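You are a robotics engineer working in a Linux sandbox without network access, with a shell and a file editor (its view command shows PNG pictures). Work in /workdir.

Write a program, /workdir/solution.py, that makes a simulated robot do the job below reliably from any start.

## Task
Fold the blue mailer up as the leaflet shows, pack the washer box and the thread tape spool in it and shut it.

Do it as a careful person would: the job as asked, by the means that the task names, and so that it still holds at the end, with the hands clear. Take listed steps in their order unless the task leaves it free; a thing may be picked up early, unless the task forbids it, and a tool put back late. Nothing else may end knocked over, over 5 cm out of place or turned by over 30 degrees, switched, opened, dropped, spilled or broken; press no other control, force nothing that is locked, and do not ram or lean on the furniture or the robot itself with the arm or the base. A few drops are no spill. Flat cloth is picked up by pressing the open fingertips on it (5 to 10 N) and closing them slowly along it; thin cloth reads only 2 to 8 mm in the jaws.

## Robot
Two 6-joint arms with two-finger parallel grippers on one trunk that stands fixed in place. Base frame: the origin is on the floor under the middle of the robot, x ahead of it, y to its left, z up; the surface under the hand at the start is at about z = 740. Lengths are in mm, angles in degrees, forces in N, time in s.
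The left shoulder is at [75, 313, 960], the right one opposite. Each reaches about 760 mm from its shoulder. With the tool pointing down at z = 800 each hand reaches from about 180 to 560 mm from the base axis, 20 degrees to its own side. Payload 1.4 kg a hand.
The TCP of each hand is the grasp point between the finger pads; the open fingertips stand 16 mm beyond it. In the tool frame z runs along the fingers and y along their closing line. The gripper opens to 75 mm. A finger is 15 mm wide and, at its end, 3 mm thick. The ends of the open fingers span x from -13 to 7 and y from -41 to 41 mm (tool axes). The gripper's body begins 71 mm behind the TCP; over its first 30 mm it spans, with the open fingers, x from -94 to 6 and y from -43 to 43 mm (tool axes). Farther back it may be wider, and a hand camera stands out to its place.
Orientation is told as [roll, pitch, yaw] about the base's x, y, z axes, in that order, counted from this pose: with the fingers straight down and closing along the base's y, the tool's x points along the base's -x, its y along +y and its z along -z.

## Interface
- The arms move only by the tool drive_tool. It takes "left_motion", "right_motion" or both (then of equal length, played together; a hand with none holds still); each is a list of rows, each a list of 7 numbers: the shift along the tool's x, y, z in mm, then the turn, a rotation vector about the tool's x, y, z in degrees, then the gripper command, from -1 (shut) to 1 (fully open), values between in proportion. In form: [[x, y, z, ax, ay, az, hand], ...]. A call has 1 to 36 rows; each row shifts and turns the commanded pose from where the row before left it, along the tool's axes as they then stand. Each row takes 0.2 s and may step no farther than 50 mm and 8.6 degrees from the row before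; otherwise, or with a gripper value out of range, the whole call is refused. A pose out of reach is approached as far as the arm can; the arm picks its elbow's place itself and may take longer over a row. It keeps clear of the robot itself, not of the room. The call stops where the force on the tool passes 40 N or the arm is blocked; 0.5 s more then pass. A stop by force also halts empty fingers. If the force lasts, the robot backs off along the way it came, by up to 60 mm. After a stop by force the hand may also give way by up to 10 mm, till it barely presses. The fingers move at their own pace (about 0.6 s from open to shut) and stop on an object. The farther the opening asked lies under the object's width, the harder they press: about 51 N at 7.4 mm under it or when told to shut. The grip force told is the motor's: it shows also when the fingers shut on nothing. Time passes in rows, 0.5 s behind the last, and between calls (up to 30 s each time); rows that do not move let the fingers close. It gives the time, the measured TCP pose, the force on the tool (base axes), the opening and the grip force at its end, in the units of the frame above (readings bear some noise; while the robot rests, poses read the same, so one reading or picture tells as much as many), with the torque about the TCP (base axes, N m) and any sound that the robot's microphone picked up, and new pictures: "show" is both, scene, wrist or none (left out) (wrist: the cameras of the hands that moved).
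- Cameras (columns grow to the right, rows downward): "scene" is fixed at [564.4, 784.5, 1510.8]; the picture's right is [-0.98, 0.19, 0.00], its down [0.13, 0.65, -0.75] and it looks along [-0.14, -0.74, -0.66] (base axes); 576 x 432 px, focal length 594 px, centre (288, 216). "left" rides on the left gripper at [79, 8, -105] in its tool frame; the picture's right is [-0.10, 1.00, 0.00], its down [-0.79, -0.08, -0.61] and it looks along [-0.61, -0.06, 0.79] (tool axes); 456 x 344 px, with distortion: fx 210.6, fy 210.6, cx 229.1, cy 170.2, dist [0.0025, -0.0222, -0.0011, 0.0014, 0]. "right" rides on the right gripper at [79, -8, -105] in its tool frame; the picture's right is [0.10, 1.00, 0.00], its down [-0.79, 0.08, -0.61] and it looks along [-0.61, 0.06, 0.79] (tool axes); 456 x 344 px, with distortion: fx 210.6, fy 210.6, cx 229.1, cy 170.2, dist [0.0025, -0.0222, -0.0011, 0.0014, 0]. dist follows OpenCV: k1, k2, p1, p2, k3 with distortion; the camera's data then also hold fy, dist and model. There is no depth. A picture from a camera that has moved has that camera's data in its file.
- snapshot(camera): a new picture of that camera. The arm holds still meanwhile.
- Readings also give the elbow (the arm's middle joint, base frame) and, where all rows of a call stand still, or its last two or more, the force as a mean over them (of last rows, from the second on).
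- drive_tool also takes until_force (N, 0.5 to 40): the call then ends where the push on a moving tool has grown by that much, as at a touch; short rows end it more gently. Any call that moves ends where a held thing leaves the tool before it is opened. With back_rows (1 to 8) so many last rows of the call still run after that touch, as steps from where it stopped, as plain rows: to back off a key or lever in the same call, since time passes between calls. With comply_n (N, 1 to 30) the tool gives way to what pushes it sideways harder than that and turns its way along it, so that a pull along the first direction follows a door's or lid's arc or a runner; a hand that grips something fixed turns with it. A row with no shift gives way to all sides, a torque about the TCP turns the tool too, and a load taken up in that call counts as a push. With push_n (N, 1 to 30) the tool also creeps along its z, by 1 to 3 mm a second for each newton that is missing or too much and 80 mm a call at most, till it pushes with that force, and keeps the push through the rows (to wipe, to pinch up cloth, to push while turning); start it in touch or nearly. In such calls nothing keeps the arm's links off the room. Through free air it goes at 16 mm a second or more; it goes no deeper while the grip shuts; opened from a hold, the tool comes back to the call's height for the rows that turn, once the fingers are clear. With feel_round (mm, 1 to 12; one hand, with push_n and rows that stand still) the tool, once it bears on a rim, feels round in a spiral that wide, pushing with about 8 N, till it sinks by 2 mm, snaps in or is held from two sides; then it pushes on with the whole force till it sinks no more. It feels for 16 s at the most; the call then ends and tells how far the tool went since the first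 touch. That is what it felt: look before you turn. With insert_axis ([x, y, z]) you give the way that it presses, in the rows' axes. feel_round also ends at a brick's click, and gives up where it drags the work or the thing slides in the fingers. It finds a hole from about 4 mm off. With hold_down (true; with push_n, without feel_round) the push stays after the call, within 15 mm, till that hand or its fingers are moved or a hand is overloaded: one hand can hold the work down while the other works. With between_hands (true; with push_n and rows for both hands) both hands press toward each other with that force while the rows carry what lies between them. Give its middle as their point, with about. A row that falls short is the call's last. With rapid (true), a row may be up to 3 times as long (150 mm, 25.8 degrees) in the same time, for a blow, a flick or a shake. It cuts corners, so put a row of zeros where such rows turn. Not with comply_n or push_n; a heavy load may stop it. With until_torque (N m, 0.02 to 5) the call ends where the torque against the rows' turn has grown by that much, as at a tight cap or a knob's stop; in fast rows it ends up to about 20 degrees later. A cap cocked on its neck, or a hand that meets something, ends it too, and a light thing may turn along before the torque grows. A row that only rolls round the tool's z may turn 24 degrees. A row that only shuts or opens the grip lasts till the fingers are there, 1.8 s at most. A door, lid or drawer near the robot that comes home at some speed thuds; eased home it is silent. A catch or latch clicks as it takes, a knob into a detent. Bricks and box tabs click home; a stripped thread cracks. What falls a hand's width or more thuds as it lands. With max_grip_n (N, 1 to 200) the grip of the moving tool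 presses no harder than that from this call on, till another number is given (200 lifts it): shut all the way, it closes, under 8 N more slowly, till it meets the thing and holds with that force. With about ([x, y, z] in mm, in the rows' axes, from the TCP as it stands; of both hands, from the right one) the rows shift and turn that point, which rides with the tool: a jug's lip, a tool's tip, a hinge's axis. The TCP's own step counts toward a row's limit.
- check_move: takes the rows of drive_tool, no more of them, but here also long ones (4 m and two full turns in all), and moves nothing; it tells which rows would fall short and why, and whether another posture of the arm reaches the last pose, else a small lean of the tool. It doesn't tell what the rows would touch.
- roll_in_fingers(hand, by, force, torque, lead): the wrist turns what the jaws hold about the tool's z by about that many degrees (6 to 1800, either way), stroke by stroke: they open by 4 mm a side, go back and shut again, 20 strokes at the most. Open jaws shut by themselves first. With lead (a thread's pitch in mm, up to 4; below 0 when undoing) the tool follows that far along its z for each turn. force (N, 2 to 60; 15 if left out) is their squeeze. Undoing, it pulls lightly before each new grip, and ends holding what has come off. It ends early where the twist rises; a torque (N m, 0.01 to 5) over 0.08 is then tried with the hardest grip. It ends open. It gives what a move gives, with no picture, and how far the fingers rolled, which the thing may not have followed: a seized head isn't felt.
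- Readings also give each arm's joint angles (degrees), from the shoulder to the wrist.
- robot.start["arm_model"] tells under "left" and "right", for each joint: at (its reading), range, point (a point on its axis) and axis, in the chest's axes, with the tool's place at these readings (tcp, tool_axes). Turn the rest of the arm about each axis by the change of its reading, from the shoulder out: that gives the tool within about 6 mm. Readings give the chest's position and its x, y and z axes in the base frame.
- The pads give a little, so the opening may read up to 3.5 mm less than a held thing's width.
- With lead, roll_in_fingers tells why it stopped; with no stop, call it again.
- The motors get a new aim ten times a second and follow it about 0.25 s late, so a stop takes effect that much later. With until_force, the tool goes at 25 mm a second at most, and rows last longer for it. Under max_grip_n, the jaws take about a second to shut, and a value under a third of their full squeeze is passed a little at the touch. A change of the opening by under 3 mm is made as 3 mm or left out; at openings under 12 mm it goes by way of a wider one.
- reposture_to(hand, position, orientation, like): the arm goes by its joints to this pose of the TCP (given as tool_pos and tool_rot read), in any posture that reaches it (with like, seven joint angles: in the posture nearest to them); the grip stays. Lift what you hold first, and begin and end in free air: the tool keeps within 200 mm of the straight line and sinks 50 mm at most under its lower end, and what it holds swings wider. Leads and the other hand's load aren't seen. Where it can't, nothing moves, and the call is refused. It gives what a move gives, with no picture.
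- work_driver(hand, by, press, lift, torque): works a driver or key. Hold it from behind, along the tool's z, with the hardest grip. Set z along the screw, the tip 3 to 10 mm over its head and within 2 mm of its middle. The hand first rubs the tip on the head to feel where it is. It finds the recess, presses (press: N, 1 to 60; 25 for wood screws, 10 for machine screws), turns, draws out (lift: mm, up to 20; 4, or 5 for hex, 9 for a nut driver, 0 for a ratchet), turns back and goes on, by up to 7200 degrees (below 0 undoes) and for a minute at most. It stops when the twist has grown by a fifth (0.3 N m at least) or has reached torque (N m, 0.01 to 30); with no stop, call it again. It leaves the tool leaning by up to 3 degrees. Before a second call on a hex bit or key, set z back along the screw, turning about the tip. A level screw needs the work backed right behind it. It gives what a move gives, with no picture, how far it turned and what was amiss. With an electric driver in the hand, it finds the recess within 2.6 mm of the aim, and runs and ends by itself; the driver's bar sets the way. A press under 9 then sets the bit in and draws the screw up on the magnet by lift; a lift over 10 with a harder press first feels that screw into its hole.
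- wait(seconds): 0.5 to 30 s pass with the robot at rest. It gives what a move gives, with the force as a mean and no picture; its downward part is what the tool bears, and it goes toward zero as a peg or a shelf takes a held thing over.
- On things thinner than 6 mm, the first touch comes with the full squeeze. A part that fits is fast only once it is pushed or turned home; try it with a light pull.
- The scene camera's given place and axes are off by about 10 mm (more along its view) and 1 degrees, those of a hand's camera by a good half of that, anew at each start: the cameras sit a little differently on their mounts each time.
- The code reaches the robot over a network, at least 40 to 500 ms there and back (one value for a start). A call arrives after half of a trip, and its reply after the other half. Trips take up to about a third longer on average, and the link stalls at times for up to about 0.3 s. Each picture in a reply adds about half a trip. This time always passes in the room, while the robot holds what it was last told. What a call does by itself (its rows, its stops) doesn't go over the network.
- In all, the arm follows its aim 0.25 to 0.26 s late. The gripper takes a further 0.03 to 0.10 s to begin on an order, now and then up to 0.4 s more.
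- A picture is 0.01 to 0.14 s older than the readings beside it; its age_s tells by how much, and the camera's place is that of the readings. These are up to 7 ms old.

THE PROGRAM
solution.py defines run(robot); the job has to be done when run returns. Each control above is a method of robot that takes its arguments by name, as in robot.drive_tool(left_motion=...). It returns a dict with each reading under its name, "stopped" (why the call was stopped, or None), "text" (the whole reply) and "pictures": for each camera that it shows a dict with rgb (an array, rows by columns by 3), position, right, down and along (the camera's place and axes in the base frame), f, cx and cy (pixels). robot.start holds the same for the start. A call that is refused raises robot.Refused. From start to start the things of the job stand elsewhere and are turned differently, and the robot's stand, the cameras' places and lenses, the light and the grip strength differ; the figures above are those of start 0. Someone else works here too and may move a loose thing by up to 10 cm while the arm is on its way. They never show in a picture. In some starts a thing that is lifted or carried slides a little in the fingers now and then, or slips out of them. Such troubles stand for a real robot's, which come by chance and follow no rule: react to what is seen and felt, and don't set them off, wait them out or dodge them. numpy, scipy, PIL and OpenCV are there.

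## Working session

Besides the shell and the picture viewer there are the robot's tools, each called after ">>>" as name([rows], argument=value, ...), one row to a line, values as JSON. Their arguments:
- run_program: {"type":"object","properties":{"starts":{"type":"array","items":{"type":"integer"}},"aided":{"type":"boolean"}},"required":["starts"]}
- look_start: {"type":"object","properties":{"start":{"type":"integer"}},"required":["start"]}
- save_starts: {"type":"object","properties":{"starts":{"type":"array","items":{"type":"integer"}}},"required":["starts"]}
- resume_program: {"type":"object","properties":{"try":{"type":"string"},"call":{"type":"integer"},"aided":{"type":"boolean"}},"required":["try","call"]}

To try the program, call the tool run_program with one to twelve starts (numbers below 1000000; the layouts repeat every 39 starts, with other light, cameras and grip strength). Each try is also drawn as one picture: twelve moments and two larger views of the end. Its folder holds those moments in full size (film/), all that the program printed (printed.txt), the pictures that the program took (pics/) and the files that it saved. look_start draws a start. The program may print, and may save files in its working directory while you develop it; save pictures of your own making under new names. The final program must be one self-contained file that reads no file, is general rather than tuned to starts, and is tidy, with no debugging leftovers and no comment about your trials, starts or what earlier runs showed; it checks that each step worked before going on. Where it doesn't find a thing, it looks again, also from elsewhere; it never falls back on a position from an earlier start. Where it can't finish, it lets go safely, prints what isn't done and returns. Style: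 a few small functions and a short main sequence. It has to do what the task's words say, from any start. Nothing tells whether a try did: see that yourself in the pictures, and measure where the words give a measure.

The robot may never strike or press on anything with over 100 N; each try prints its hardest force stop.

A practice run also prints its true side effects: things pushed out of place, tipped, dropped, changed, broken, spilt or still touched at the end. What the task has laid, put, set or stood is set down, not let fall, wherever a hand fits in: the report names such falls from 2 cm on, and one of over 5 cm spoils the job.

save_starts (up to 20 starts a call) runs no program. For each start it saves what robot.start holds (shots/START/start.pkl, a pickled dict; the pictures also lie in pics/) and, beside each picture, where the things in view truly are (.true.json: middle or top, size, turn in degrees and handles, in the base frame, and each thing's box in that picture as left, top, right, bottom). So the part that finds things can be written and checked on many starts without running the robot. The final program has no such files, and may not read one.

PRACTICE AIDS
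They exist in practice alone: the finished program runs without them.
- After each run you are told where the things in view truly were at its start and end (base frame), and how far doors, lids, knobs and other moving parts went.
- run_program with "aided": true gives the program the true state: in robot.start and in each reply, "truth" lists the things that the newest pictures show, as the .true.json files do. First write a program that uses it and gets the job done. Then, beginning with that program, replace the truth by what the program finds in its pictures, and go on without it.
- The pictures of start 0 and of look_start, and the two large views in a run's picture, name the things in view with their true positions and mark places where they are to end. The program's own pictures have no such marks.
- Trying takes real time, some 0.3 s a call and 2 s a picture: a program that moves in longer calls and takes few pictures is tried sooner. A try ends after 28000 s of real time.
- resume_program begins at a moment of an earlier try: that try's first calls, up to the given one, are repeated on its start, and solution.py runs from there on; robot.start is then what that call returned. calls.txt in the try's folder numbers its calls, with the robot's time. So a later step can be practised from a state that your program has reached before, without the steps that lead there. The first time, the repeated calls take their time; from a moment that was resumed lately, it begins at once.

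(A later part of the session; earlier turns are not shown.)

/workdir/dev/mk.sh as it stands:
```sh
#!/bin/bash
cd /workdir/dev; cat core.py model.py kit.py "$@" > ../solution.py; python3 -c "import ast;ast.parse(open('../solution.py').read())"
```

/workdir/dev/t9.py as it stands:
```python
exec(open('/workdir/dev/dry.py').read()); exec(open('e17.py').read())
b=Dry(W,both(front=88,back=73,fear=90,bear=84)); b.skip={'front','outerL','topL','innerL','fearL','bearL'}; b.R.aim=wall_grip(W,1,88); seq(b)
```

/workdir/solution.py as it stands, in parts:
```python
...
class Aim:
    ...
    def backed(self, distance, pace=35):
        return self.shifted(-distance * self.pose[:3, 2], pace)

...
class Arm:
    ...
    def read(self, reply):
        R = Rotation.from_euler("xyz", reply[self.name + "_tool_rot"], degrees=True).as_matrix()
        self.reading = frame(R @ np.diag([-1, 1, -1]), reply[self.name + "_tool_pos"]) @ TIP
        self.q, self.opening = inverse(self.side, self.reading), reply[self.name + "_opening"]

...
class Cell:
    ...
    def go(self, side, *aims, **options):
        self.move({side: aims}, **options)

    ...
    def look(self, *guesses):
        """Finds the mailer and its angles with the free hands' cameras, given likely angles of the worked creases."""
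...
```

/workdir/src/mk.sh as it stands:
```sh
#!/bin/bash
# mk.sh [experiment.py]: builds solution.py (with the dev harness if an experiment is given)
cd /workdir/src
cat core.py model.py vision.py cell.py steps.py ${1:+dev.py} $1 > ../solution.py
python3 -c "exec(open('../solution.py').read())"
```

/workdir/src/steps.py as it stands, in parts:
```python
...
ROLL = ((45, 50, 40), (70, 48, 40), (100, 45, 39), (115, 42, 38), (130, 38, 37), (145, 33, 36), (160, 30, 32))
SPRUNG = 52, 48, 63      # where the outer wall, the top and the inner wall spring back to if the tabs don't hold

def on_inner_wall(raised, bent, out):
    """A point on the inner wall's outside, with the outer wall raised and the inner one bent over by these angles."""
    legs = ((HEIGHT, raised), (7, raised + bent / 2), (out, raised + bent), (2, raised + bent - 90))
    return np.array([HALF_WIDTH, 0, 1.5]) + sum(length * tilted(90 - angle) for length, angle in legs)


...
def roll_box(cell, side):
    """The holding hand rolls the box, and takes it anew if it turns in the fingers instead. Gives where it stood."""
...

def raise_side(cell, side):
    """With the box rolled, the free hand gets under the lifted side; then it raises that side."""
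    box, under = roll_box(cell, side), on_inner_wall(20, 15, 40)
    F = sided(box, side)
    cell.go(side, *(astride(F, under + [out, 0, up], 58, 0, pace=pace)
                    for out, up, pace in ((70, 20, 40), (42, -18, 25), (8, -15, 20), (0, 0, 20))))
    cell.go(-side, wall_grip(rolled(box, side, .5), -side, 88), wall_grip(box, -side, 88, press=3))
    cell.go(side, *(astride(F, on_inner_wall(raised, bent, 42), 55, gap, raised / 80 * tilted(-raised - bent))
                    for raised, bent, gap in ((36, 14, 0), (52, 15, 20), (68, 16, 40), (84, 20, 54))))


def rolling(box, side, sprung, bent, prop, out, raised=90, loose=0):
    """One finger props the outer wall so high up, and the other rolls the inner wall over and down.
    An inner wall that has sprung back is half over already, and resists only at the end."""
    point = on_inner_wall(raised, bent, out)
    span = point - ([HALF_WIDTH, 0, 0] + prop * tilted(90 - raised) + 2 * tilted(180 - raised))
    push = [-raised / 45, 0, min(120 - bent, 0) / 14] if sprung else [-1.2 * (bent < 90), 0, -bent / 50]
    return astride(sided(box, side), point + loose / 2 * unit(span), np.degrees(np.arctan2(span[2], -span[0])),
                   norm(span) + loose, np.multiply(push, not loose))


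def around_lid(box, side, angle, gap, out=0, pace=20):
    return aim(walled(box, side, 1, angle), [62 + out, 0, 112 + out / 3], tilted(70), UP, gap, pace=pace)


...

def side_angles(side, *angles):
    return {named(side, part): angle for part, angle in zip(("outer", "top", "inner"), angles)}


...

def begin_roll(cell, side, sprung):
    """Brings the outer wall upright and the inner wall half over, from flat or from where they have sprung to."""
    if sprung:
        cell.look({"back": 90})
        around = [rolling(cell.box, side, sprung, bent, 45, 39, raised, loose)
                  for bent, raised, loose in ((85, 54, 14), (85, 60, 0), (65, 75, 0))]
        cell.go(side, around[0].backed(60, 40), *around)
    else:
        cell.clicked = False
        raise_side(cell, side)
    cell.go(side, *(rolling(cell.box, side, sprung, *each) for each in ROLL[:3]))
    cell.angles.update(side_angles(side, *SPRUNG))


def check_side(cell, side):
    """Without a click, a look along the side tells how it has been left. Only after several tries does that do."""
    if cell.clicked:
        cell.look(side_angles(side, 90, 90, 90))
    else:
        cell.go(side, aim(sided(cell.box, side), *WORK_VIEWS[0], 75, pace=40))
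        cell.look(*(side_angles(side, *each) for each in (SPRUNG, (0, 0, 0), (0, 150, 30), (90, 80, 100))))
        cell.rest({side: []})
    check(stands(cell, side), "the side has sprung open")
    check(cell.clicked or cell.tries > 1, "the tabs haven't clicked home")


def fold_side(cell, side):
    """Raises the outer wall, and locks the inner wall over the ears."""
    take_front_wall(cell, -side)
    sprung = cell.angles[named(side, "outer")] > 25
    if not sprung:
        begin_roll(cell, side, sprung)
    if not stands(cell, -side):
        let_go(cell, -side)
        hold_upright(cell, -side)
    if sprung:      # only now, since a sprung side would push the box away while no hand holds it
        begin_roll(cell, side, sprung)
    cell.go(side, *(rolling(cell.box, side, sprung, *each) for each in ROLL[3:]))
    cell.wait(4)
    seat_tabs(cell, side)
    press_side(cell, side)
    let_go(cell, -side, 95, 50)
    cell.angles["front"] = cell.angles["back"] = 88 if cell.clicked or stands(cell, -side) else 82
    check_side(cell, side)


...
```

>>> run_program(starts=[252,6,309,265], aided=true)

```text
start 252: the program ran to its end; ended at 520 s after 169 calls; force stops 0; side effects: none; picture: runs/100_start252/film.png
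truly, at the start (base frame, mm): blue mailer middle [421.0, -96.0, 741.0], turned -135.0 degrees; washer box middle [581.0, 189.0, 749.0], turned 152.0 degrees; blue mailer inside top [424.0, -99.0, 743.0], turned -135.0 degrees; thread tape spool middle [665.0, 78.0, 748.0], turned 45.0 degrees; blue mailer right front ear middle [287.0, -115.0, 741.0], turned to -0.0 degrees (shut 90.0, open 0.0); blue mailer right outer wall middle [338.0, -179.0, 741.0], turned to -0.0 degrees (shut 90.0, open 0.0); blue mailer right wall top middle [315.0, -202.0, 741.0], turned to 0.0 degrees (shut 90.0, open 0.0); blue mailer left front ear middle [440.0, 39.0, 741.0], turned to -0.0 degrees (shut 90.0, open 0.0); blue mailer right inner wall middle [293.0, -224.0, 741.0], turned to 0.0 degrees (shut 90.0, open 0.0); blue mailer front wall middle [363.0, -37.0, 741.0], turned to 0.0 degrees (shut 90.0, open 0.0); blue mailer right back ear middle [402.0, -230.0, 741.0], turned to 0.0 degrees (shut 90.0, open 0.0); blue mailer back wall middle [480.0, -155.0, 741.0], turned to -0.0 degrees (shut 90.0, open 0.0); blue mailer left wall top middle [527.0, 10.0, 741.0], turned to 0.0 degrees (shut 90.0, open 0.0); blue mailer left outer wall middle [504.0, -13.0, 741.0], turned to -0.0 degrees (shut 90.0, open 0.0); blue mailer left inner wall middle [550.0, 33.0, 741.0], turned to 0.0 degrees (shut 90.0, open 0.0); blue mailer right lid wing middle [468.0, -282.0, 741.0], turned to 0.0 degrees (shut 90.0, open 0.0)
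truly, at the end (base frame, mm): blue mailer middle [399.0, -15.0, 741.0], turned -92.0 degrees; washer box middle [581.0, 189.0, 749.0], turned 152.0 degrees; blue mailer inside top [403.0, -15.0, 743.0], turned -92.0 degrees; thread tape spool middle [698.0, 200.0, 748.0], turned 57.0 degrees; blue mailer left lid wing middle [458.0, 81.0, 853.0], turned to 0.1 degrees (shut 90.0, open 0.0); blue mailer right lid wing middle [452.0, -115.0, 853.0], turned to -0.6 degrees (shut 90.0, open 0.0); blue mailer left wall top middle [402.0, 70.0, 799.0], turned to 91.1 degrees (shut 90.0, open 0.0); blue mailer right wall top middle [397.0, -100.0, 799.0], turned to 93.0 degrees (shut 90.0, open 0.0); blue mailer left outer wall middle [402.0, 73.0, 771.0], turned to 89.5 degrees (shut 90.0, open 0.0); blue mailer right outer wall middle [397.0, -104.0, 771.0], turned to 89.5 degrees (shut 90.0, open 0.0); blue mailer left inner wall middle [402.0, 66.0, 771.0], turned to 88.2 degrees (shut 90.0, open 0.0); blue mailer right inner wall middle [397.0, -96.0, 771.0], turned to 86.3 degrees (shut 90.0, open 0.0); blue mailer tuck flap middle [458.0, -17.0, 930.0], turned to -1.3 degrees (shut 90.0, open 0.0); blue mailer lid middle [455.0, -17.0, 852.0], turned to -1.1 degrees (shut 90.0, open 0.0); blue mailer front wall middle [345.0, -13.0, 770.0], turned to 89.0 degrees (shut 90.0, open 0.0); blue mailer back wall middle [454.0, -17.0, 771.0], turned to 89.4 degrees (shut 90.0, open 0.0)
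truly, parts that move: blue mailer right front ear turns from 90 (shut) to 0 (open) degrees: -0 at the start, -4.1 to 156.3 on the way, 89.5 at the end; blue mailer right outer wall turns from 90 (shut) to 0 (open) degrees: -0 at the start, -0 to 90.4 on the way, 89.5 at the end; blue mailer right wall top turns from 90 (shut) to 0 (open) degrees: 0 at the start, -0.1 to 99.2 on the way, 93 at the end; blue mailer left front ear turns from 90 (shut) to 0 (open) degrees: -0 at the start, -4.1 to 144.4 on the way, 89.5 at the end; blue mailer right inner wall turns from 90 (shut) to 0 (open) degrees: 0 at the start, 0 to 106.4 on the way, 86.3 at the end; blue mailer front wall turns from 90 (shut) to 0 (open) degrees: 0 at the start, 0 to 137.7 on the way, 89 at the end; blue mailer right back ear turns from 90 (shut) to 0 (open) degrees: 0 at the start, -3.9 to 153.5 on the way, 89.5 at the end; blue mailer back wall turns from 90 (shut) to 0 (open) degrees: -0 at the start, -0 to 137.4 on the way, 89.4 at the end
MODE 2
TROUBLE fold_side the side has sprung open
TROUBLE fold_side the side has sprung open

start 6: the program ran to its end; ended at 664 s after 193 calls; force stops 0; side effects: none; picture: runs/100_start6/film.png
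truly, at the start (base frame, mm): blue mailer middle [299.0, -219.0, 741.0], turned -46.0 degrees; washer box middle [492.0, 168.0, 749.0], turned 30.0 degrees; blue mailer inside top [302.0, -216.0, 743.0], turned -46.0 degrees; thread tape spool middle [506.0, 47.0, 748.0], turned 63.0 degrees; blue mailer back wall middle [359.0, -162.0, 741.0], turned to -0.0 degrees (shut 90.0, open 0.0); blue mailer right outer wall middle [380.0, -304.0, 741.0], turned to -0.0 degrees (shut 90.0, open 0.0); blue mailer front wall middle [239.0, -277.0, 741.0], turned to 0.0 degrees (shut 90.0, open 0.0); blue mailer right back ear middle [433.0, -241.0, 741.0], turned to 0.0 degrees (shut 90.0, open 0.0); blue mailer right wall top middle [403.0, -327.0, 741.0], turned to 0.0 degrees (shut 90.0, open 0.0); blue mailer right front ear middle [315.0, -354.0, 741.0], turned to -0.0 degrees (shut 90.0, open 0.0); blue mailer left outer wall middle [217.0, -135.0, 741.0], turned to -0.0 degrees (shut 90.0, open 0.0); blue mailer left back ear middle [282.0, -84.0, 741.0], turned to 0.0 degrees (shut 90.0, open 0.0); blue mailer lid middle [417.0, -105.0, 741.0], turned to -0.0 degrees (shut 90.0, open 0.0); blue mailer right lid wing middle [486.0, -176.0, 741.0], turned to 0.0 degrees (shut 90.0, open 0.0); blue mailer right inner wall middle [425.0, -350.0, 741.0], turned to 0.0 degrees (shut 90.0, open 0.0); blue mailer left front ear middle [165.0, -198.0, 741.0], turned to -0.0 degrees (shut 90.0, open 0.0)
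truly, at the end (base frame, mm): blue mailer middle [398.0, 14.0, 741.0], turned -88.0 degrees; washer box middle [573.0, 318.0, 749.0], turned 2.0 degrees; blue mailer inside top [402.0, 14.0, 743.0], turned -88.0 degrees; thread tape spool middle [617.0, 219.0, 748.0], turned 134.0 degrees; blue mailer right lid wing middle [457.0, -83.0, 853.0], turned to -0.4 degrees (shut 90.0, open 0.0); blue mailer left lid wing middle [450.0, 114.0, 853.0], turned to -0.3 degrees (shut 90.0, open 0.0); blue mailer right wall top middle [401.0, -72.0, 799.0], turned to 92.9 degrees (shut 90.0, open 0.0); blue mailer left wall top middle [395.0, 99.0, 799.0], turned to 92.5 degrees (shut 90.0, open 0.0); blue mailer right front ear middle [370.0, -73.0, 769.0], turned to 89.5 degrees (shut 90.0, open 0.0); blue mailer right outer wall middle [401.0, -75.0, 771.0], turned to 89.5 degrees (shut 90.0, open 0.0); blue mailer left outer wall middle [395.0, 102.0, 771.0], turned to 89.5 degrees (shut 90.0, open 0.0); blue mailer right inner wall middle [401.0, -68.0, 771.0], turned to 86.4 degrees (shut 90.0, open 0.0); blue mailer left inner wall middle [395.0, 95.0, 771.0], turned to 86.8 degrees (shut 90.0, open 0.0); blue mailer tuck flap middle [455.0, 15.0, 930.0], turned to -1.3 degrees (shut 90.0, open 0.0); blue mailer lid middle [453.0, 15.0, 852.0], turned to -1.0 degrees (shut 90.0, open 0.0); blue mailer front wall middle [343.0, 12.0, 770.0], turned to 89.3 degrees (shut 90.0, open 0.0)
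truly, parts that move: blue mailer back wall turns from 90 (shut) to 0 (open) degrees: -0 at the start, -0 to 137.5 on the way, 89.8 at the end; blue mailer right outer wall turns from 90 (shut) to 0 (open) degrees: -0 at the start, -0 to 90.4 on the way, 89.5 at the end; blue mailer front wall turns from 90 (shut) to 0 (open) degrees: 0 at the start, 0 to 138.4 on the way, 89.3 at the end; blue mailer right back ear turns from 90 (shut) to 0 (open) degrees: 0 at the start, -3.7 to 148.7 on the way, 89.5 at the end; blue mailer right wall top turns from 90 (shut) to 0 (open) degrees: 0 at the start, -0.2 to 98.3 on the way, 92.9 at the end; blue mailer right front ear turns from 90 (shut) to 0 (open) degrees: -0 at the start, -5 to 153 on the way, 89.5 at the end; blue mailer left outer wall turns from 90 (shut) to 0 (open) degrees: -0 at the start, -0 to 90.5 on the way, 89.5 at the end; blue mailer left back ear turns from 90 (shut) to 0 (open) degrees: 0 at the start, -1.2 to 147.2 on the way, 89.5 at the end
MODE 2
TROUBLE fold_side the side has sprung open
TROUBLE fold_side the side has sprung open

start 309: the program ran to its end; ended at 573 s after 187 calls; force stops 0; side effects: none; picture: runs/100_start309/film.png
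truly, at the start (base frame, mm): blue mailer middle [421.0, -81.0, 741.0], turned -70.0 degrees; washer box middle [493.0, 200.0, 749.0], turned 89.0 degrees; blue mailer inside top [425.0, -80.0, 743.0], turned -70.0 degrees; thread tape spool middle [637.0, 143.0, 748.0], turned 47.0 degrees; blue mailer right front ear middle [382.0, -211.0, 741.0], turned to -0.0 degrees (shut 90.0, open 0.0); blue mailer front wall middle [344.0, -109.0, 741.0], turned to 0.0 degrees (shut 90.0, open 0.0); blue mailer left inner wall middle [359.0, 90.0, 741.0], turned to 0.0 degrees (shut 90.0, open 0.0); blue mailer right outer wall middle [461.0, -191.0, 741.0], turned to -0.0 degrees (shut 90.0, open 0.0); blue mailer left wall top middle [370.0, 60.0, 741.0], turned to 0.0 degrees (shut 90.0, open 0.0); blue mailer right wall top middle [472.0, -222.0, 741.0], turned to 0.0 degrees (shut 90.0, open 0.0); blue mailer left outer wall middle [381.0, 30.0, 741.0], turned to -0.0 degrees (shut 90.0, open 0.0); blue mailer right inner wall middle [483.0, -252.0, 741.0], turned to 0.0 degrees (shut 90.0, open 0.0); blue mailer left back ear middle [461.0, 49.0, 741.0], turned to 0.0 degrees (shut 90.0, open 0.0); blue mailer left front ear middle [308.0, -7.0, 741.0], turned to -0.0 degrees (shut 90.0, open 0.0); blue mailer right back ear middle [535.0, -155.0, 741.0], turned to 0.0 degrees (shut 90.0, open 0.0); blue mailer back wall middle [499.0, -52.0, 741.0], turned to -0.0 degrees (shut 90.0, open 0.0)
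truly, at the end (base frame, mm): blue mailer middle [406.0, 5.0, 741.0], turned -90.0 degrees; washer box middle [578.0, 268.0, 749.0], turned 176.0 degrees; blue mailer inside top [410.0, 5.0, 743.0], turned -90.0 degrees; thread tape spool middle [678.0, 172.0, 748.0], turned 93.0 degrees; blue mailer right lid wing middle [463.0, -93.0, 853.0], turned to -0.5 degrees (shut 90.0, open 0.0); blue mailer left lid wing middle [461.0, 103.0, 853.0], turned to 0.1 degrees (shut 90.0, open 0.0); blue mailer left wall top middle [405.0, 90.0, 799.0], turned to 91.7 degrees (shut 90.0, open 0.0); blue mailer right wall top middle [406.0, -80.0, 799.0], turned to 93.0 degrees (shut 90.0, open 0.0); blue mailer left outer wall middle [405.0, 93.0, 771.0], turned to 89.5 degrees (shut 90.0, open 0.0); blue mailer right outer wall middle [406.0, -84.0, 771.0], turned to 89.5 degrees (shut 90.0, open 0.0); blue mailer left inner wall middle [405.0, 86.0, 771.0], turned to 87.6 degrees (shut 90.0, open 0.0); blue mailer right inner wall middle [406.0, -77.0, 771.0], turned to 86.3 degrees (shut 90.0, open 0.0); blue mailer tuck flap middle [464.0, 5.0, 930.0], turned to -1.3 degrees (shut 90.0, open 0.0); blue mailer lid middle [462.0, 5.0, 852.0], turned to -0.9 degrees (shut 90.0, open 0.0); blue mailer front wall middle [351.0, 4.0, 770.0], turned to 89.0 degrees (shut 90.0, open 0.0); blue mailer back wall middle [460.0, 5.0, 771.0], turned to 89.4 degrees (shut 90.0, open 0.0)
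truly, parts that move: blue mailer right front ear turns from 90 (shut) to 0 (open) degrees: -0 at the start, -4.3 to 148.8 on the way, 89.5 at the end; blue mailer front wall turns from 90 (shut) to 0 (open) degrees: 0 at the start, 0 to 137.9 on the way, 89 at the end; blue mailer left inner wall turns from 90 (shut) to 0 (open) degrees: 0 at the start, 0 to 111.6 on the way, 87.6 at the end; blue mailer right outer wall turns from 90 (shut) to 0 (open) degrees: -0 at the start, -0 to 90.4 on the way, 89.5 at the end; blue mailer left wall top turns from 90 (shut) to 0 (open) degrees: 0 at the start, -0.2 to 92.2 on the way, 91.7 at the end; blue mailer right wall top turns from 90 (shut) to 0 (open) degrees: 0 at the start, -0.1 to 99 on the way, 93 at the end; blue mailer left outer wall turns from 90 (shut) to 0 (open) degrees: -0 at the start, -0.1 to 90.5 on the way, 89.5 at the end; blue mailer right inner wall turns from 90 (shut) to 0 (open) degrees: 0 at the start, 0 to 108.6 on the way, 86.3 at the end
MODE 2
TROUBLE fold_side the side has sprung open
TROUBLE fold_side the side has sprung open

start 265: the program ran to its end; ended at 608 s after 188 calls; force stops 0; side effects: none; picture: runs/100_start265/film.png
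truly, at the start (base frame, mm): blue mailer middle [354.0, -127.0, 741.0], turned -173.0 degrees; washer box middle [492.0, 89.0, 749.0], turned 22.0 degrees; blue mailer inside top [355.0, -131.0, 743.0], turned -173.0 degrees; thread tape spool middle [602.0, -34.0, 748.0], turned 54.0 degrees; blue mailer back wall middle [364.0, -210.0, 741.0], turned to -0.0 degrees (shut 90.0, open 0.0); blue mailer right back ear middle [256.0, -221.0, 741.0], turned to 0.0 degrees (shut 90.0, open 0.0); blue mailer lid middle [374.0, -291.0, 741.0], turned to -0.0 degrees (shut 90.0, open 0.0); blue mailer right lid wing middle [276.0, -303.0, 741.0], turned to 0.0 degrees (shut 90.0, open 0.0); blue mailer right outer wall middle [237.0, -141.0, 741.0], turned to -0.0 degrees (shut 90.0, open 0.0); blue mailer right wall top middle [205.0, -145.0, 741.0], turned to 0.0 degrees (shut 90.0, open 0.0); blue mailer tuck flap middle [383.0, -368.0, 741.0], turned to -0.0 degrees (shut 90.0, open 0.0); blue mailer left back ear middle [472.0, -195.0, 741.0], turned to 0.0 degrees (shut 90.0, open 0.0); blue mailer left lid wing middle [471.0, -279.0, 741.0], turned to 0.0 degrees (shut 90.0, open 0.0); blue mailer right inner wall middle [174.0, -149.0, 741.0], turned to 0.0 degrees (shut 90.0, open 0.0); blue mailer front wall middle [344.0, -45.0, 741.0], turned to 0.0 degrees (shut 90.0, open 0.0); blue mailer right front ear middle [237.0, -59.0, 741.0], turned to -0.0 degrees (shut 90.0, open 0.0)
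truly, at the end (base frame, mm): blue mailer middle [395.0, -20.0, 741.0], turned -92.0 degrees; washer box middle [594.0, 219.0, 749.0], turned -9.0 degrees; blue mailer inside top [399.0, -20.0, 743.0], turned -92.0 degrees; thread tape spool middle [643.0, 119.0, 748.0], turned 58.0 degrees; blue mailer left lid wing middle [455.0, 76.0, 853.0], turned to 0.3 degrees (shut 90.0, open 0.0); blue mailer right lid wing middle [447.0, -120.0, 853.0], turned to -0.6 degrees (shut 90.0, open 0.0); blue mailer left wall top middle [398.0, 66.0, 799.0], turned to 92.3 degrees (shut 90.0, open 0.0); blue mailer right wall top middle [392.0, -105.0, 799.0], turned to 93.1 degrees (shut 90.0, open 0.0); blue mailer left outer wall middle [399.0, 69.0, 771.0], turned to 89.5 degrees (shut 90.0, open 0.0); blue mailer right outer wall middle [391.0, -108.0, 771.0], turned to 89.5 degrees (shut 90.0, open 0.0); blue mailer left inner wall middle [398.0, 62.0, 771.0], turned to 87.0 degrees (shut 90.0, open 0.0); blue mailer right inner wall middle [392.0, -101.0, 771.0], turned to 86.2 degrees (shut 90.0, open 0.0); blue mailer tuck flap middle [453.0, -22.0, 930.0], turned to -1.3 degrees (shut 90.0, open 0.0); blue mailer lid middle [451.0, -22.0, 852.0], turned to -0.9 degrees (shut 90.0, open 0.0); blue mailer front wall middle [341.0, -17.0, 770.0], turned to 89.0 degrees (shut 90.0, open 0.0); blue mailer back wall middle [449.0, -22.0, 771.0], turned to 89.4 degrees (shut 90.0, open 0.0)
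truly, parts that move: blue mailer back wall turns from 90 (shut) to 0 (open) degrees: -0 at the start, -0 to 137.2 on the way, 89.4 at the end; blue mailer right back ear turns from 90 (shut) to 0 (open) degrees: 0 at the start, -3.5 to 154.1 on the way, 89.5 at the end; blue mailer lid turns from 90 (shut) to 0 (open) degrees: -0 at the start, -1 to 4.1 on the way, -0.9 at the end; blue mailer right lid wing turns from 90 (shut) to 0 (open) degrees: 0 at the start, -2.1 to 0.3 on the way, -0.6 at the end; blue mailer right outer wall turns from 90 (shut) to 0 (open) degrees: -0 at the start, -0.9 to 90.4 on the way, 89.5 at the end; blue mailer right wall top turns from 90 (shut) to 0 (open) degrees: 0 at the start, 0 to 99.3 on the way, 93.1 at the end; blue mailer tuck flap turns from 90 (shut) to 0 (open) degrees: -0 at the start, -1.5 to 0.3 on the way, -1.3 at the end; blue mailer left back ear turns from 90 (shut) to 0 (open) degrees: 0 at the start, -1.2 to 150.4 on the way, 89.5 at the end
MODE 2
TROUBLE clear_way the washer box has moved
TROUBLE fold_side the side has sprung open
TROUBLE fold_side the side has sprung open
```

```bash
cd /workdir/src
python3 - <<'E'
s=open('steps.py').read()
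a=s.index("def begin_roll(cell, side, sprung):"); b=s.index("def check_side(cell, side):")
s=s[:a]+s[b:]
# rolling before raise_side; catch_side after it
a=s.index("def raise_side(cell, side):"); b=s.index("def rolling("); c=s.index("def around_lid(")
raise_side, rolling = s[a:b], s[b:c]
raise_side=raise_side.rstrip('\n').replace('then it raises that side."""','then it raises that side,\n    and turns its inner wall half over."""')+'''
    cell.go(side, *(rolling(cell.box, side, False, *each) for each in ROLL[:3]))
    cell.angles.update(side_angles(side, *SPRUNG))
    cell.clicked = False


def catch_side(cell, side):
    """Takes up a side that has sprung open. It would push the box away, so the other hand has to hold on meanwhile."""
    cell.look({"back": 90})
    around = [rolling(cell.box, side, True, bent, 45, 39, raised, loose)
              for bent, raised, loose in ((85, 54, 14), (85, 60, 0), (65, 75, 0))]
    cell.go(side, around[0].backed(60, 40), *around)
    cell.go(side, *(rolling(cell.box, side, True, *each) for each in ROLL[:3]))


'''
s=s[:a]+rolling+raise_side+s[c:]
s=s.replace('''    if not sprung:
        begin_roll(cell, side, sprung)
''','''    if not sprung:
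        raise_side(cell, side)
''').replace('''    if sprung:      # only now, since a sprung side would push the box away while no hand holds it
        begin_roll(cell, side, sprung)
''','''    if sprung:
        catch_side(cell, side)
''')
# side_angles / stands next to SPRUNG
a=s.index("def side_angles("); b=s.index("def check_side(")
helpers=s[a:b]; s=s[:a]+s[b:]
a=s.index("def on_inner_wall(")
s=s[:a]+helpers+s[a:]
open('steps.py','w').write(s)
E
sed -n '/^ROLL/,/^# -* the goods/p' steps.py; grep -n begin_roll *.py | grep -v "^x"; ./mk.sh; awk 'length>120' ../solution.py; cat t9.py; python3 t9.py | tail -8; python3 -m pyflakes ../solution.py
```

```text
ROLL = ((45, 50, 40), (70, 48, 40), (100, 45, 39), (115, 42, 38), (130, 38, 37), (145, 33, 36), (160, 30, 32))
SPRUNG = 52, 48, 63      # where the outer wall, the top and the inner wall spring back to if the tabs don't hold


def side_angles(side, *angles):
    return {named(side, part): angle for part, angle in zip(("outer", "top", "inner"), angles)}


def stands(cell, side):
    return cell.angles[named(side, "outer")] > 80


def on_inner_wall(raised, bent, out):
    """A point on the inner wall's outside, with the outer wall raised and the inner one bent over by these angles."""
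    legs = ((HEIGHT, raised), (7, raised + bent / 2), (out, raised + bent), (2, raised + bent - 90))
    return np.array([HALF_WIDTH, 0, 1.5]) + sum(length * tilted(90 - angle) for length, angle in legs)


def astride(F, point, tilt, gap, force=(0, 0, 0), pace=12):
    """A hand astride a side of the box, with its inner finger at this point."""
    wrist = tilted(tilt) * cos(32) + [0, -sin(32), 0]
    return aim(F, point, wrist, [0, -1, 0], gap, tilted(90 + tilt), force, pace=pace)


def rolled(box, side, share):
    """The mailer's frame, rolled by this share of what it takes to lift a side well off the table."""
    return frame(p=8 * share * UP) @ box @ hinge([-side * HALF_WIDTH, 0, 0], [0, -side, 0], 15 * share)


def seen_roll(cell, box, side):
    """By which share the box is rolled, as the free hand sees it."""
    views = [cell.view(side)]
    return min(np.linspace(0, 1, 5), key=lambda each: search_mailer(views, rolled(box, side, each), cell.angles, ())[2])


def roll_box(cell, side):
    """The holding hand rolls the box, and takes it anew if it turns in the fingers instead. Gives where it stood."""
    for _ in range(4):
        box = cell.box
        level, half, full = (wall_grip(rolled(box, side, share), -side, 88) for share in (0, .5, 1))
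        cell.go(-side, half, full)
        if seen_roll(cell, box, side) > .7:
            return box
        cell.go(-side, half, level)
        let_go(cell, -side)
        cell.look()
        take_front_wall(cell, -side)
    raise Trouble("the box keeps turning in the fingers")


def rolling(box, side, sprung, bent, prop, out, raised=90, loose=0):
    """One finger props the outer wall so high up, and the other rolls the inner wall over and down.
    An inner wall that has sprung back is half over already, and resists only at the end."""
    point = on_inner_wall(raised, bent, out)
    span = point - ([HALF_WIDTH, 0, 0] + prop * tilted(90 - raised) + 2 * tilted(180 - raised))
    push = [-raised / 45, 0, min(120 - bent, 0) / 14] if sprung else [-1.2 * (bent < 90), 0, -bent / 50]
    return astride(sided(box, side), point + loose / 2 * unit(span), np.degrees(np.arctan2(span[2], -span[0])),
                   norm(span) + loose, np.multiply(push, not loose))


def raise_side(cell, side):
    """With the box rolled, the free hand gets under the lifted side; then it raises that side,
    and turns its inner wall half over."""
    box, under = roll_box(cell, side), on_inner_wall(20, 15, 40)
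    F = sided(box, side)
    cell.go(side, *(astride(F, under + [out, 0, up], 58, 0, pace=pace)
                    for out, up, pace in ((70, 20, 40), (42, -18, 25), (8, -15, 20), (0, 0, 20))))
    cell.go(-side, wall_grip(rolled(box, side, .5), -side, 88), wall_grip(box, -side, 88, press=3))
    cell.go(side, *(astride(F, on_inner_wall(raised, bent, 42), 55, gap, raised / 80 * tilted(-raised - bent))
                    for raised, bent, gap in ((36, 14, 0), (52, 15, 20), (68, 16, 40), (84, 20, 54))))
    cell.go(side, *(rolling(cell.box, side, False, *each) for each in ROLL[:3]))
    cell.angles.update(side_angles(side, *SPRUNG))
    cell.clicked = False


def catch_side(cell, side):
    """Takes up a side that has sprung open. It would push the box away, so the other hand has to hold on meanwhile."""
    cell.look({"back": 90})
    around = [rolling(cell.box, side, True, bent, 45, 39, raised, loose)
              for bent, raised, loose in ((85, 54, 14), (85, 60, 0), (65, 75, 0))]
    cell.go(side, around[0].backed(60, 40), *around)
    cell.go(side, *(rolling(cell.box, side, True, *each) for each in ROLL[:3]))


def around_lid(box, side, angle, gap, out=0, pace=20):
    return aim(walled(box, side, 1, angle), [62 + out, 0, 112 + out / 3], tilted(70), UP, gap, pace=pace)


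def hold_upright(cell, side):
    """One hand sets the back wall upright, so that its ear is out of the way, and holds the box by the lid."""
    cell.go(side, *(around_lid(cell.box, side, *each) for each in
                    ((88, 70, 95, 40), (80, 70, 80), (80, 70), (84, 8), (92, 8), (92, 0))))
    check(pinches_card(cell, side), "the lid wasn't caught")
    cell.hold(side)


def seat_tabs(cell, side):
    """Pinches the inner wall to the outer one; then the inner finger alone drags its tabs down into their slots."""
    def inner(x, height, gap, out=0, down=0):
        return astride(F, [x, 0, height], 0, gap, [out, down / 4, -down])
    F = sided(cell.box, side)
    cell.go(side, inner(57, 24, 30, 0, 1), inner(51, 15, 36, 0, 1), inner(49, 4, 38, 0, 3))
    height = cell.arms[side].pose()[2, 3] - TABLE + 10
    for push in (6.5, 8):
        cell.go(side, *(inner(87 - gap, height, gap) for gap in (38, 24, 15, 9, 9, 9)))
        cell.work(inner(78, height, 9, push, 2), inner(78, height, 15, push, 3), *[inner(78, height, 15, push, 16)] * 3,
                  inner(78, height, 15, 2, 8), inner(72, height, 22, 0, 3))
        if cell.clicked:
            break
    cell.work(inner(55, height, 60), inner(55, height, 60).shifted(75 * UP, 25))


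def press_side(cell, side):
    """Presses on top of a side with the fingers' slanting edge, so that its tabs click home."""
    def top(height, force=0, pace=20):
        return aim(sided(cell.box, side), [62, -4, height], tilted(37) + [0, -.12, 0], [-1, 0, 0],
                   force=[0, 0, -force], pace=pace)
    cell.go(side, top(85).backed(45), top(80), top(62, 2, 10), top(61, 24))
    cell.wait(1.5)
    cell.rest({side: [top(61, 2), top(85), top(85).backed(45)]})


def check_side(cell, side):
    """Without a click, a look along the side tells how it has been left. Only after several tries does that do."""
    if cell.clicked:
        cell.look(side_angles(side, 90, 90, 90))
    else:
        cell.go(side, aim(sided(cell.box, side), *WORK_VIEWS[0], 75, pace=40))
        cell.look(*(side_angles(side, *each) for each in (SPRUNG, (0, 0, 0), (0, 150, 30), (90, 80, 100))))
        cell.rest({side: []})
    check(stands(cell, side), "the side has sprung open")
    check(cell.clicked or cell.tries > 1, "the tabs haven't clicked home")


def fold_side(cell, side):
    """Raises the outer wall, and locks the inner wall over the ears."""
    take_front_wall(cell, -side)
    sprung = cell.angles[named(side, "outer")] > 25
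    if not sprung:
        raise_side(cell, side)
    if not stands(cell, -side):
        let_go(cell, -side)
        hold_upright(cell, -side)
    if sprung:
        catch_side(cell, side)
    cell.go(side, *(rolling(cell.box, side, sprung, *each) for each in ROLL[3:]))
    cell.wait(4)
    seat_tabs(cell, side)
    press_side(cell, side)
    let_go(cell, -side, 95, 50)
    cell.angles["front"] = cell.angles["back"] = 88 if cell.clicked or stands(cell, -side) else 82
    check_side(cell, side)


# ---------------------------------------------------------------- the goods
exec(open('dry.py').read())
E4={named(s,w+' ear'):88 for s in NAME for w in ('front','back')}
for y in (0,-76):
    print('=====',y)
    c=Stub(y,dict(front=82,back=42)); c.box=c.bench@frame(turn(UP,-10)); crease_back(c); c.show(7)
    for side in (1,-1):
      for wall in (1,-1):
        c=Stub(y,dict(front=86,back=74)); fold_ear(c,side,wall); c.show(7)
    for side in (-1,1):
        A=dict(front=86,back=74,**E4); c=Stub(y,A); fold_side(c,side); c.show(7)
        A.update({named(side,k):v for k,v in zip(('outer','top','inner'),(52,48,63))}); c=Stub(y,A); c.holder=-side; c.held=c.arms[-side].aim; fold_side(c,side); c.out=c.out[:6]; print('sprung'); sweep(c,A,near=12,tip=4,lee=7,skip=['outer'])
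    c=Stub(y,dict(FOLDED)); fold_first_wing(c); fold_flap(c); fold_second_wing(c); c.angles['flap']=62
    tighten_wedge=lambda *c:0; shut(c); c.show(7)
   work:102 l [-62.  50. 113.] [ 18.  53.  96.   3.  23. 118.] 0
   work:102 l [-62.  50. 113.] [ 18.  53.  96.   3.  23. 118.] 0
   work:102 l [-62.  50. 113.] [ 18.  53.  96.   3.  23. 118.] 0
   let_go:281 l [-62.  50. 113.] [ 18.  53.  96.   3.  23. 118.] 0
   let_go:281 l [-62.  50. 113.] [ 18.  53.  96.   3.  23. 118.] 0
   check_side:478 r [130. -40. 110.] [ 19.  -8. 143.  14.  95.  28.] 0
sprung
   tuck_flap:854 r [ -0. -31.  69.] [ 56.  23. 138. -19. 124. -44.] 7
python3.13: No module named pyflakes
```

```bash
cd /workdir/src
python3 - <<'E'
s=open('steps.py').read()
s=s.replace('''    cell.angles.update(side_angles(side, *SPRUNG))
    cell.clicked = False
''','''    cell.angles.update(side_angles(side, *SPRUNG))
''').replace('''    box, under = roll_box(cell, side), on_inner_wall(20, 15, 40)
''','''    cell.clicked = False
    box, under = roll_box(cell, side), on_inner_wall(20, 15, 40)
''')
open('steps.py','w').write(s)
E
./mk.sh; awk 'length>120' ../solution.py; python3 t9.py | tail -2; mkdir -p ../tmp/bak101; cp core.py model.py vision.py cell.py steps.py ../solution.py ../tmp/bak101/; grep -nE "truth|log\(|/workdir" ../solution.py
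```

```text
sprung
   tuck_flap:854 r [ -0. -31.  69.] [ 56.  23. 138. -19. 124. -44.] 7
```

>>> run_program(starts=[328,329,330,331,332,333,334,335,336,337,338,339])

```text
start 328: the program ran to its end; ended at 714 s after 238 calls; force stops 0; side effects: none; picture: runs/101_start328/film.png
truly, at the start (base frame, mm): blue mailer middle [313.0, -158.0, 741.0], turned -143.0 degrees; washer box middle [473.0, 117.0, 749.0], turned -73.0 degrees; blue mailer inside top [316.0, -161.0, 743.0], turned -143.0 degrees; thread tape spool middle [598.0, 27.0, 748.0], turned 34.0 degrees; blue mailer back wall middle [363.0, -225.0, 741.0], turned to -0.0 degrees (shut 90.0, open 0.0); blue mailer lid middle [412.0, -290.0, 741.0], turned to -0.0 degrees (shut 90.0, open 0.0); blue mailer right lid wing middle [334.0, -349.0, 741.0], turned to 0.0 degrees (shut 90.0, open 0.0); blue mailer right back ear middle [275.0, -289.0, 741.0], turned to 0.0 degrees (shut 90.0, open 0.0); blue mailer left lid wing middle [491.0, -231.0, 741.0], turned to 0.0 degrees (shut 90.0, open 0.0); blue mailer left back ear middle [449.0, -158.0, 741.0], turned to 0.0 degrees (shut 90.0, open 0.0); blue mailer tuck flap middle [459.0, -352.0, 741.0], turned to -0.0 degrees (shut 90.0, open 0.0); blue mailer right outer wall middle [219.0, -229.0, 741.0], turned to -0.0 degrees (shut 90.0, open 0.0); blue mailer left outer wall middle [407.0, -88.0, 741.0], turned to -0.0 degrees (shut 90.0, open 0.0); blue mailer right wall top middle [193.0, -248.0, 741.0], turned to 0.0 degrees (shut 90.0, open 0.0); blue mailer front wall middle [263.0, -92.0, 741.0], turned to 0.0 degrees (shut 90.0, open 0.0); blue mailer left wall top middle [433.0, -68.0, 741.0], turned to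 0.0 degrees (shut 90.0, open 0.0)
truly, at the end (base frame, mm): blue mailer left wall top middle [385.0, 98.0, 799.0], turned to 92.5 degrees (shut 90.0, open 0.0); blue mailer right wall top middle [370.0, -72.0, 799.0], turned to 92.8 degrees (shut 90.0, open 0.0); blue mailer left outer wall middle [385.0, 101.0, 771.0], turned to 89.5 degrees (shut 90.0, open 0.0); blue mailer left inner wall middle [385.0, 94.0, 771.0], turned to 86.8 degrees (shut 90.0, open 0.0); blue mailer left lid wing middle [385.0, 88.0, 776.0], turned to 94.3 degrees (shut 90.0, open 0.0); blue mailer right outer wall middle [370.0, -75.0, 771.0], turned to 89.5 degrees (shut 90.0, open 0.0); blue mailer right inner wall middle [370.0, -68.0, 771.0], turned to 86.5 degrees (shut 90.0, open 0.0); blue mailer right lid wing middle [372.0, -62.0, 776.0], turned to 94.9 degrees (shut 90.0, open 0.0); blue mailer lid middle [378.0, 13.0, 797.0], turned to 91.4 degrees (shut 90.0, open 0.0); blue mailer front wall middle [323.0, 18.0, 770.0], turned to 89.3 degrees (shut 90.0, open 0.0); blue mailer back wall middle [431.0, 8.0, 771.0], turned to 91.1 degrees (shut 90.0, open 0.0); leaflet middle [651.0, -377.0, 873.0], turned -129.0 degrees
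truly, parts that move: blue mailer back wall turns from 90 (shut) to 0 (open) degrees: -0 at the start, -0 to 137.5 on the way, 91.1 at the end; blue mailer lid turns from 90 (shut) to 0 (open) degrees: -0 at the start, -1.1 to 91.4 on the way, 91.4 at the end; blue mailer right lid wing turns from 90 (shut) to 0 (open) degrees: 0 at the start, -0.9 to 165.7 on the way, 94.9 at the end; blue mailer right back ear turns from 90 (shut) to 0 (open) degrees: 0 at the start, -4 to 153.8 on the way, 89.5 at the end; blue mailer left lid wing turns from 90 (shut) to 0 (open) degrees: 0 at the start, 0 to 160.4 on the way, 94.3 at the end; blue mailer left back ear turns from 90 (shut) to 0 (open) degrees: 0 at the start, -1.2 to 151.3 on the way, 89.5 at the end; blue mailer tuck flap turns from 90 (shut) to 0 (open) degrees: -0 at the start, -1.4 to 121.1 on the way, 88.1 at the end; blue mailer right outer wall turns from 90 (shut) to 0 (open) degrees: -0 at the start, -0 to 90.4 on the way, 89.5 at the end
The mailer is folded, packed and shut.

start 329: the program ran to its end; ended at 642 s after 223 calls; force stops 0; side effects: none; picture: runs/101_start329/film.png
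truly, at the start (base frame, mm): blue mailer middle [330.0, -77.0, 741.0], turned -124.0 degrees; washer box middle [499.0, 156.0, 749.0], turned -113.0 degrees; blue mailer inside top [333.0, -79.0, 743.0], turned -124.0 degrees; thread tape spool middle [537.0, 76.0, 748.0], turned 18.0 degrees; blue mailer right front ear middle [201.0, -122.0, 741.0], turned to -0.0 degrees (shut 90.0, open 0.0); blue mailer front wall middle [261.0, -31.0, 741.0], turned to 0.0 degrees (shut 90.0, open 0.0); blue mailer right outer wall middle [264.0, -175.0, 741.0], turned to -0.0 degrees (shut 90.0, open 0.0); blue mailer right wall top middle [246.0, -201.0, 741.0], turned to 0.0 degrees (shut 90.0, open 0.0); blue mailer right inner wall middle [228.0, -228.0, 741.0], turned to 0.0 degrees (shut 90.0, open 0.0); blue mailer right back ear middle [337.0, -213.0, 741.0], turned to 0.0 degrees (shut 90.0, open 0.0); blue mailer back wall middle [399.0, -124.0, 741.0], turned to -0.0 degrees (shut 90.0, open 0.0); blue mailer left front ear middle [323.0, 59.0, 741.0], turned to -0.0 degrees (shut 90.0, open 0.0); blue mailer left outer wall middle [395.0, 20.0, 741.0], turned to -0.0 degrees (shut 90.0, open 0.0); blue mailer left wall top middle [413.0, 47.0, 741.0], turned to 0.0 degrees (shut 90.0, open 0.0); blue mailer left back ear middle [458.0, -33.0, 741.0], turned to 0.0 degrees (shut 90.0, open 0.0); blue mailer right lid wing middle [412.0, -251.0, 741.0], turned to 0.0 degrees (shut 90.0, open 0.0)
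truly, at the end (base frame, mm): blue mailer right wall top middle [385.0, -88.0, 799.0], turned to 92.9 degrees (shut 90.0, open 0.0); blue mailer left wall top middle [410.0, 80.0, 799.0], turned to 92.7 degrees (shut 90.0, open 0.0); blue mailer right outer wall middle [384.0, -92.0, 771.0], turned to 89.5 degrees (shut 90.0, open 0.0); blue mailer right inner wall middle [386.0, -85.0, 771.0], turned to 86.4 degrees (shut 90.0, open 0.0); blue mailer right lid wing middle [387.0, -79.0, 776.0], turned to 94.0 degrees (shut 90.0, open 0.0); blue mailer left outer wall middle [410.0, 84.0, 771.0], turned to 89.5 degrees (shut 90.0, open 0.0); blue mailer left lid wing middle [409.0, 72.0, 776.0], turned to 89.2 degrees (shut 90.0, open 0.0); blue mailer left inner wall middle [409.0, 76.0, 771.0], turned to 86.6 degrees (shut 90.0, open 0.0); blue mailer lid middle [398.0, -4.0, 797.0], turned to 91.4 degrees (shut 90.0, open 0.0); blue mailer front wall middle [343.0, 4.0, 770.0], turned to 89.3 degrees (shut 90.0, open 0.0); leaflet middle [684.0, -330.0, 873.0], turned -138.0 degrees
truly, parts that move: blue mailer right front ear turns from 90 (shut) to 0 (open) degrees: -0 at the start, -4.6 to 154.5 on the way, 89.5 at the end; blue mailer front wall turns from 90 (shut) to 0 (open) degrees: 0 at the start, 0 to 138.1 on the way, 89.3 at the end; blue mailer right outer wall turns from 90 (shut) to 0 (open) degrees: -0 at the start, -0.2 to 90.5 on the way, 89.5 at the end; blue mailer right wall top turns from 90 (shut) to 0 (open) degrees: 0 at the start, -0.1 to 99.2 on the way, 92.9 at the end; blue mailer right inner wall turns from 90 (shut) to 0 (open) degrees: 0 at the start, 0 to 109.4 on the way, 86.4 at the end; blue mailer right back ear turns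 from 90 (shut) to 0 (open) degrees: 0 at the start, -3.6 to 150.8 on the way, 89.5 at the end; blue mailer back wall turns from 90 (shut) to 0 (open) degrees: -0 at the start, -0.1 to 137.3 on the way, 91.3 at the end; blue mailer left front ear turns from 90 (shut) to 0 (open) degrees: -0 at the start, -4.6 to 144 on the way, 89.5 at the end
The mailer is folded, packed and shut.

start 330: the program ran to its end; ended at 652 s after 212 calls; force stops 0; side effects: none; picture: runs/101_start330/film.png
truly, at the start (base frame, mm): blue mailer middle [421.0, -96.0, 741.0], turned -135.0 degrees; washer box middle [581.0, 189.0, 749.0], turned 152.0 degrees; blue mailer inside top [424.0, -99.0, 743.0], turned -135.0 degrees; thread tape spool middle [665.0, 78.0, 748.0], turned 45.0 degrees; blue mailer right outer wall middle [338.0, -179.0, 741.0], turned to -0.0 degrees (shut 90.0, open 0.0); blue mailer right wall top middle [315.0, -202.0, 741.0], turned to 0.0 degrees (shut 90.0, open 0.0); blue mailer right inner wall middle [293.0, -224.0, 741.0], turned to 0.0 degrees (shut 90.0, open 0.0); blue mailer right back ear middle [402.0, -230.0, 741.0], turned to 0.0 degrees (shut 90.0, open 0.0); blue mailer right front ear middle [287.0, -115.0, 741.0], turned to -0.0 degrees (shut 90.0, open 0.0); blue mailer back wall middle [480.0, -155.0, 741.0], turned to -0.0 degrees (shut 90.0, open 0.0); blue mailer front wall middle [363.0, -37.0, 741.0], turned to 0.0 degrees (shut 90.0, open 0.0); blue mailer right lid wing middle [468.0, -282.0, 741.0], turned to 0.0 degrees (shut 90.0, open 0.0); blue mailer lid middle [537.0, -212.0, 741.0], turned to -0.0 degrees (shut 90.0, open 0.0); blue mailer left outer wall middle [504.0, -13.0, 741.0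], turned to -0.0 degrees (shut 90.0, open 0.0); blue mailer left back ear middle [556.0, -77.0, 741.0], turned to 0.0 degrees (shut 90.0, open 0.0); blue mailer left front ear middle [440.0, 39.0, 741.0], turned to -0.0 degrees (shut 90.0, open 0.0)
truly, at the end (base frame, mm): blue mailer right wall top middle [345.0, -110.0, 799.0], turned to 92.7 degrees (shut 90.0, open 0.0); blue mailer left wall top middle [359.0, 60.0, 799.0], turned to 92.0 degrees (shut 90.0, open 0.0); blue mailer right outer wall middle [345.0, -113.0, 771.0], turned to 89.5 degrees (shut 90.0, open 0.0); blue mailer right inner wall middle [346.0, -106.0, 771.0], turned to 86.6 degrees (shut 90.0, open 0.0); blue mailer right lid wing middle [347.0, -100.0, 776.0], turned to 95.0 degrees (shut 90.0, open 0.0); blue mailer left outer wall middle [359.0, 64.0, 771.0], turned to 89.5 degrees (shut 90.0, open 0.0); blue mailer left lid wing middle [359.0, 51.0, 776.0], turned to 92.0 degrees (shut 90.0, open 0.0); blue mailer left inner wall middle [359.0, 57.0, 771.0], turned to 87.3 degrees (shut 90.0, open 0.0); blue mailer lid middle [353.0, -25.0, 797.0], turned to 91.3 degrees (shut 90.0, open 0.0); blue mailer front wall middle [298.0, -20.0, 770.0], turned to 89.3 degrees (shut 90.0, open 0.0); blue mailer back wall middle [405.0, -29.0, 771.0], turned to 91.1 degrees (shut 90.0, open 0.0); leaflet middle [731.0, -406.0, 873.0], turned -135.0 degrees
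truly, parts that move: blue mailer right outer wall turns from 90 (shut) to 0 (open) degrees: -0 at the start, -0.8 to 90.4 on the way, 89.5 at the end; blue mailer right wall top turns from 90 (shut) to 0 (open) degrees: 0 at the start, 0 to 98 on the way, 92.7 at the end; blue mailer right inner wall turns from 90 (shut) to 0 (open) degrees: 0 at the start, 0 to 102.5 on the way, 86.6 at the end; blue mailer right back ear turns from 90 (shut) to 0 (open) degrees: 0 at the start, -3.7 to 154.1 on the way, 89.5 at the end; blue mailer right front ear turns from 90 (shut) to 0 (open) degrees: -0 at the start, -4.5 to 154.7 on the way, 89.5 at the end; blue mailer back wall turns from 90 (shut) to 0 (open) degrees: -0 at the start, -0 to 137.5 on the way, 91.1 at the end; blue mailer front wall turns from 90 (shut) to 0 (open) degrees: 0 at the start, 0 to 138 on the way, 89.3 at the end; blue mailer right lid wing turns from 90 (shut) to 0 (open) degrees: 0 at the start, -0.6 to 160.9 on the way, 95 at the end
The mailer is folded, packed and shut.

start 331: the program ran to its end; ended at 628 s after 230 calls; force stops 0; side effects: none; picture: runs/101_start331/film.png
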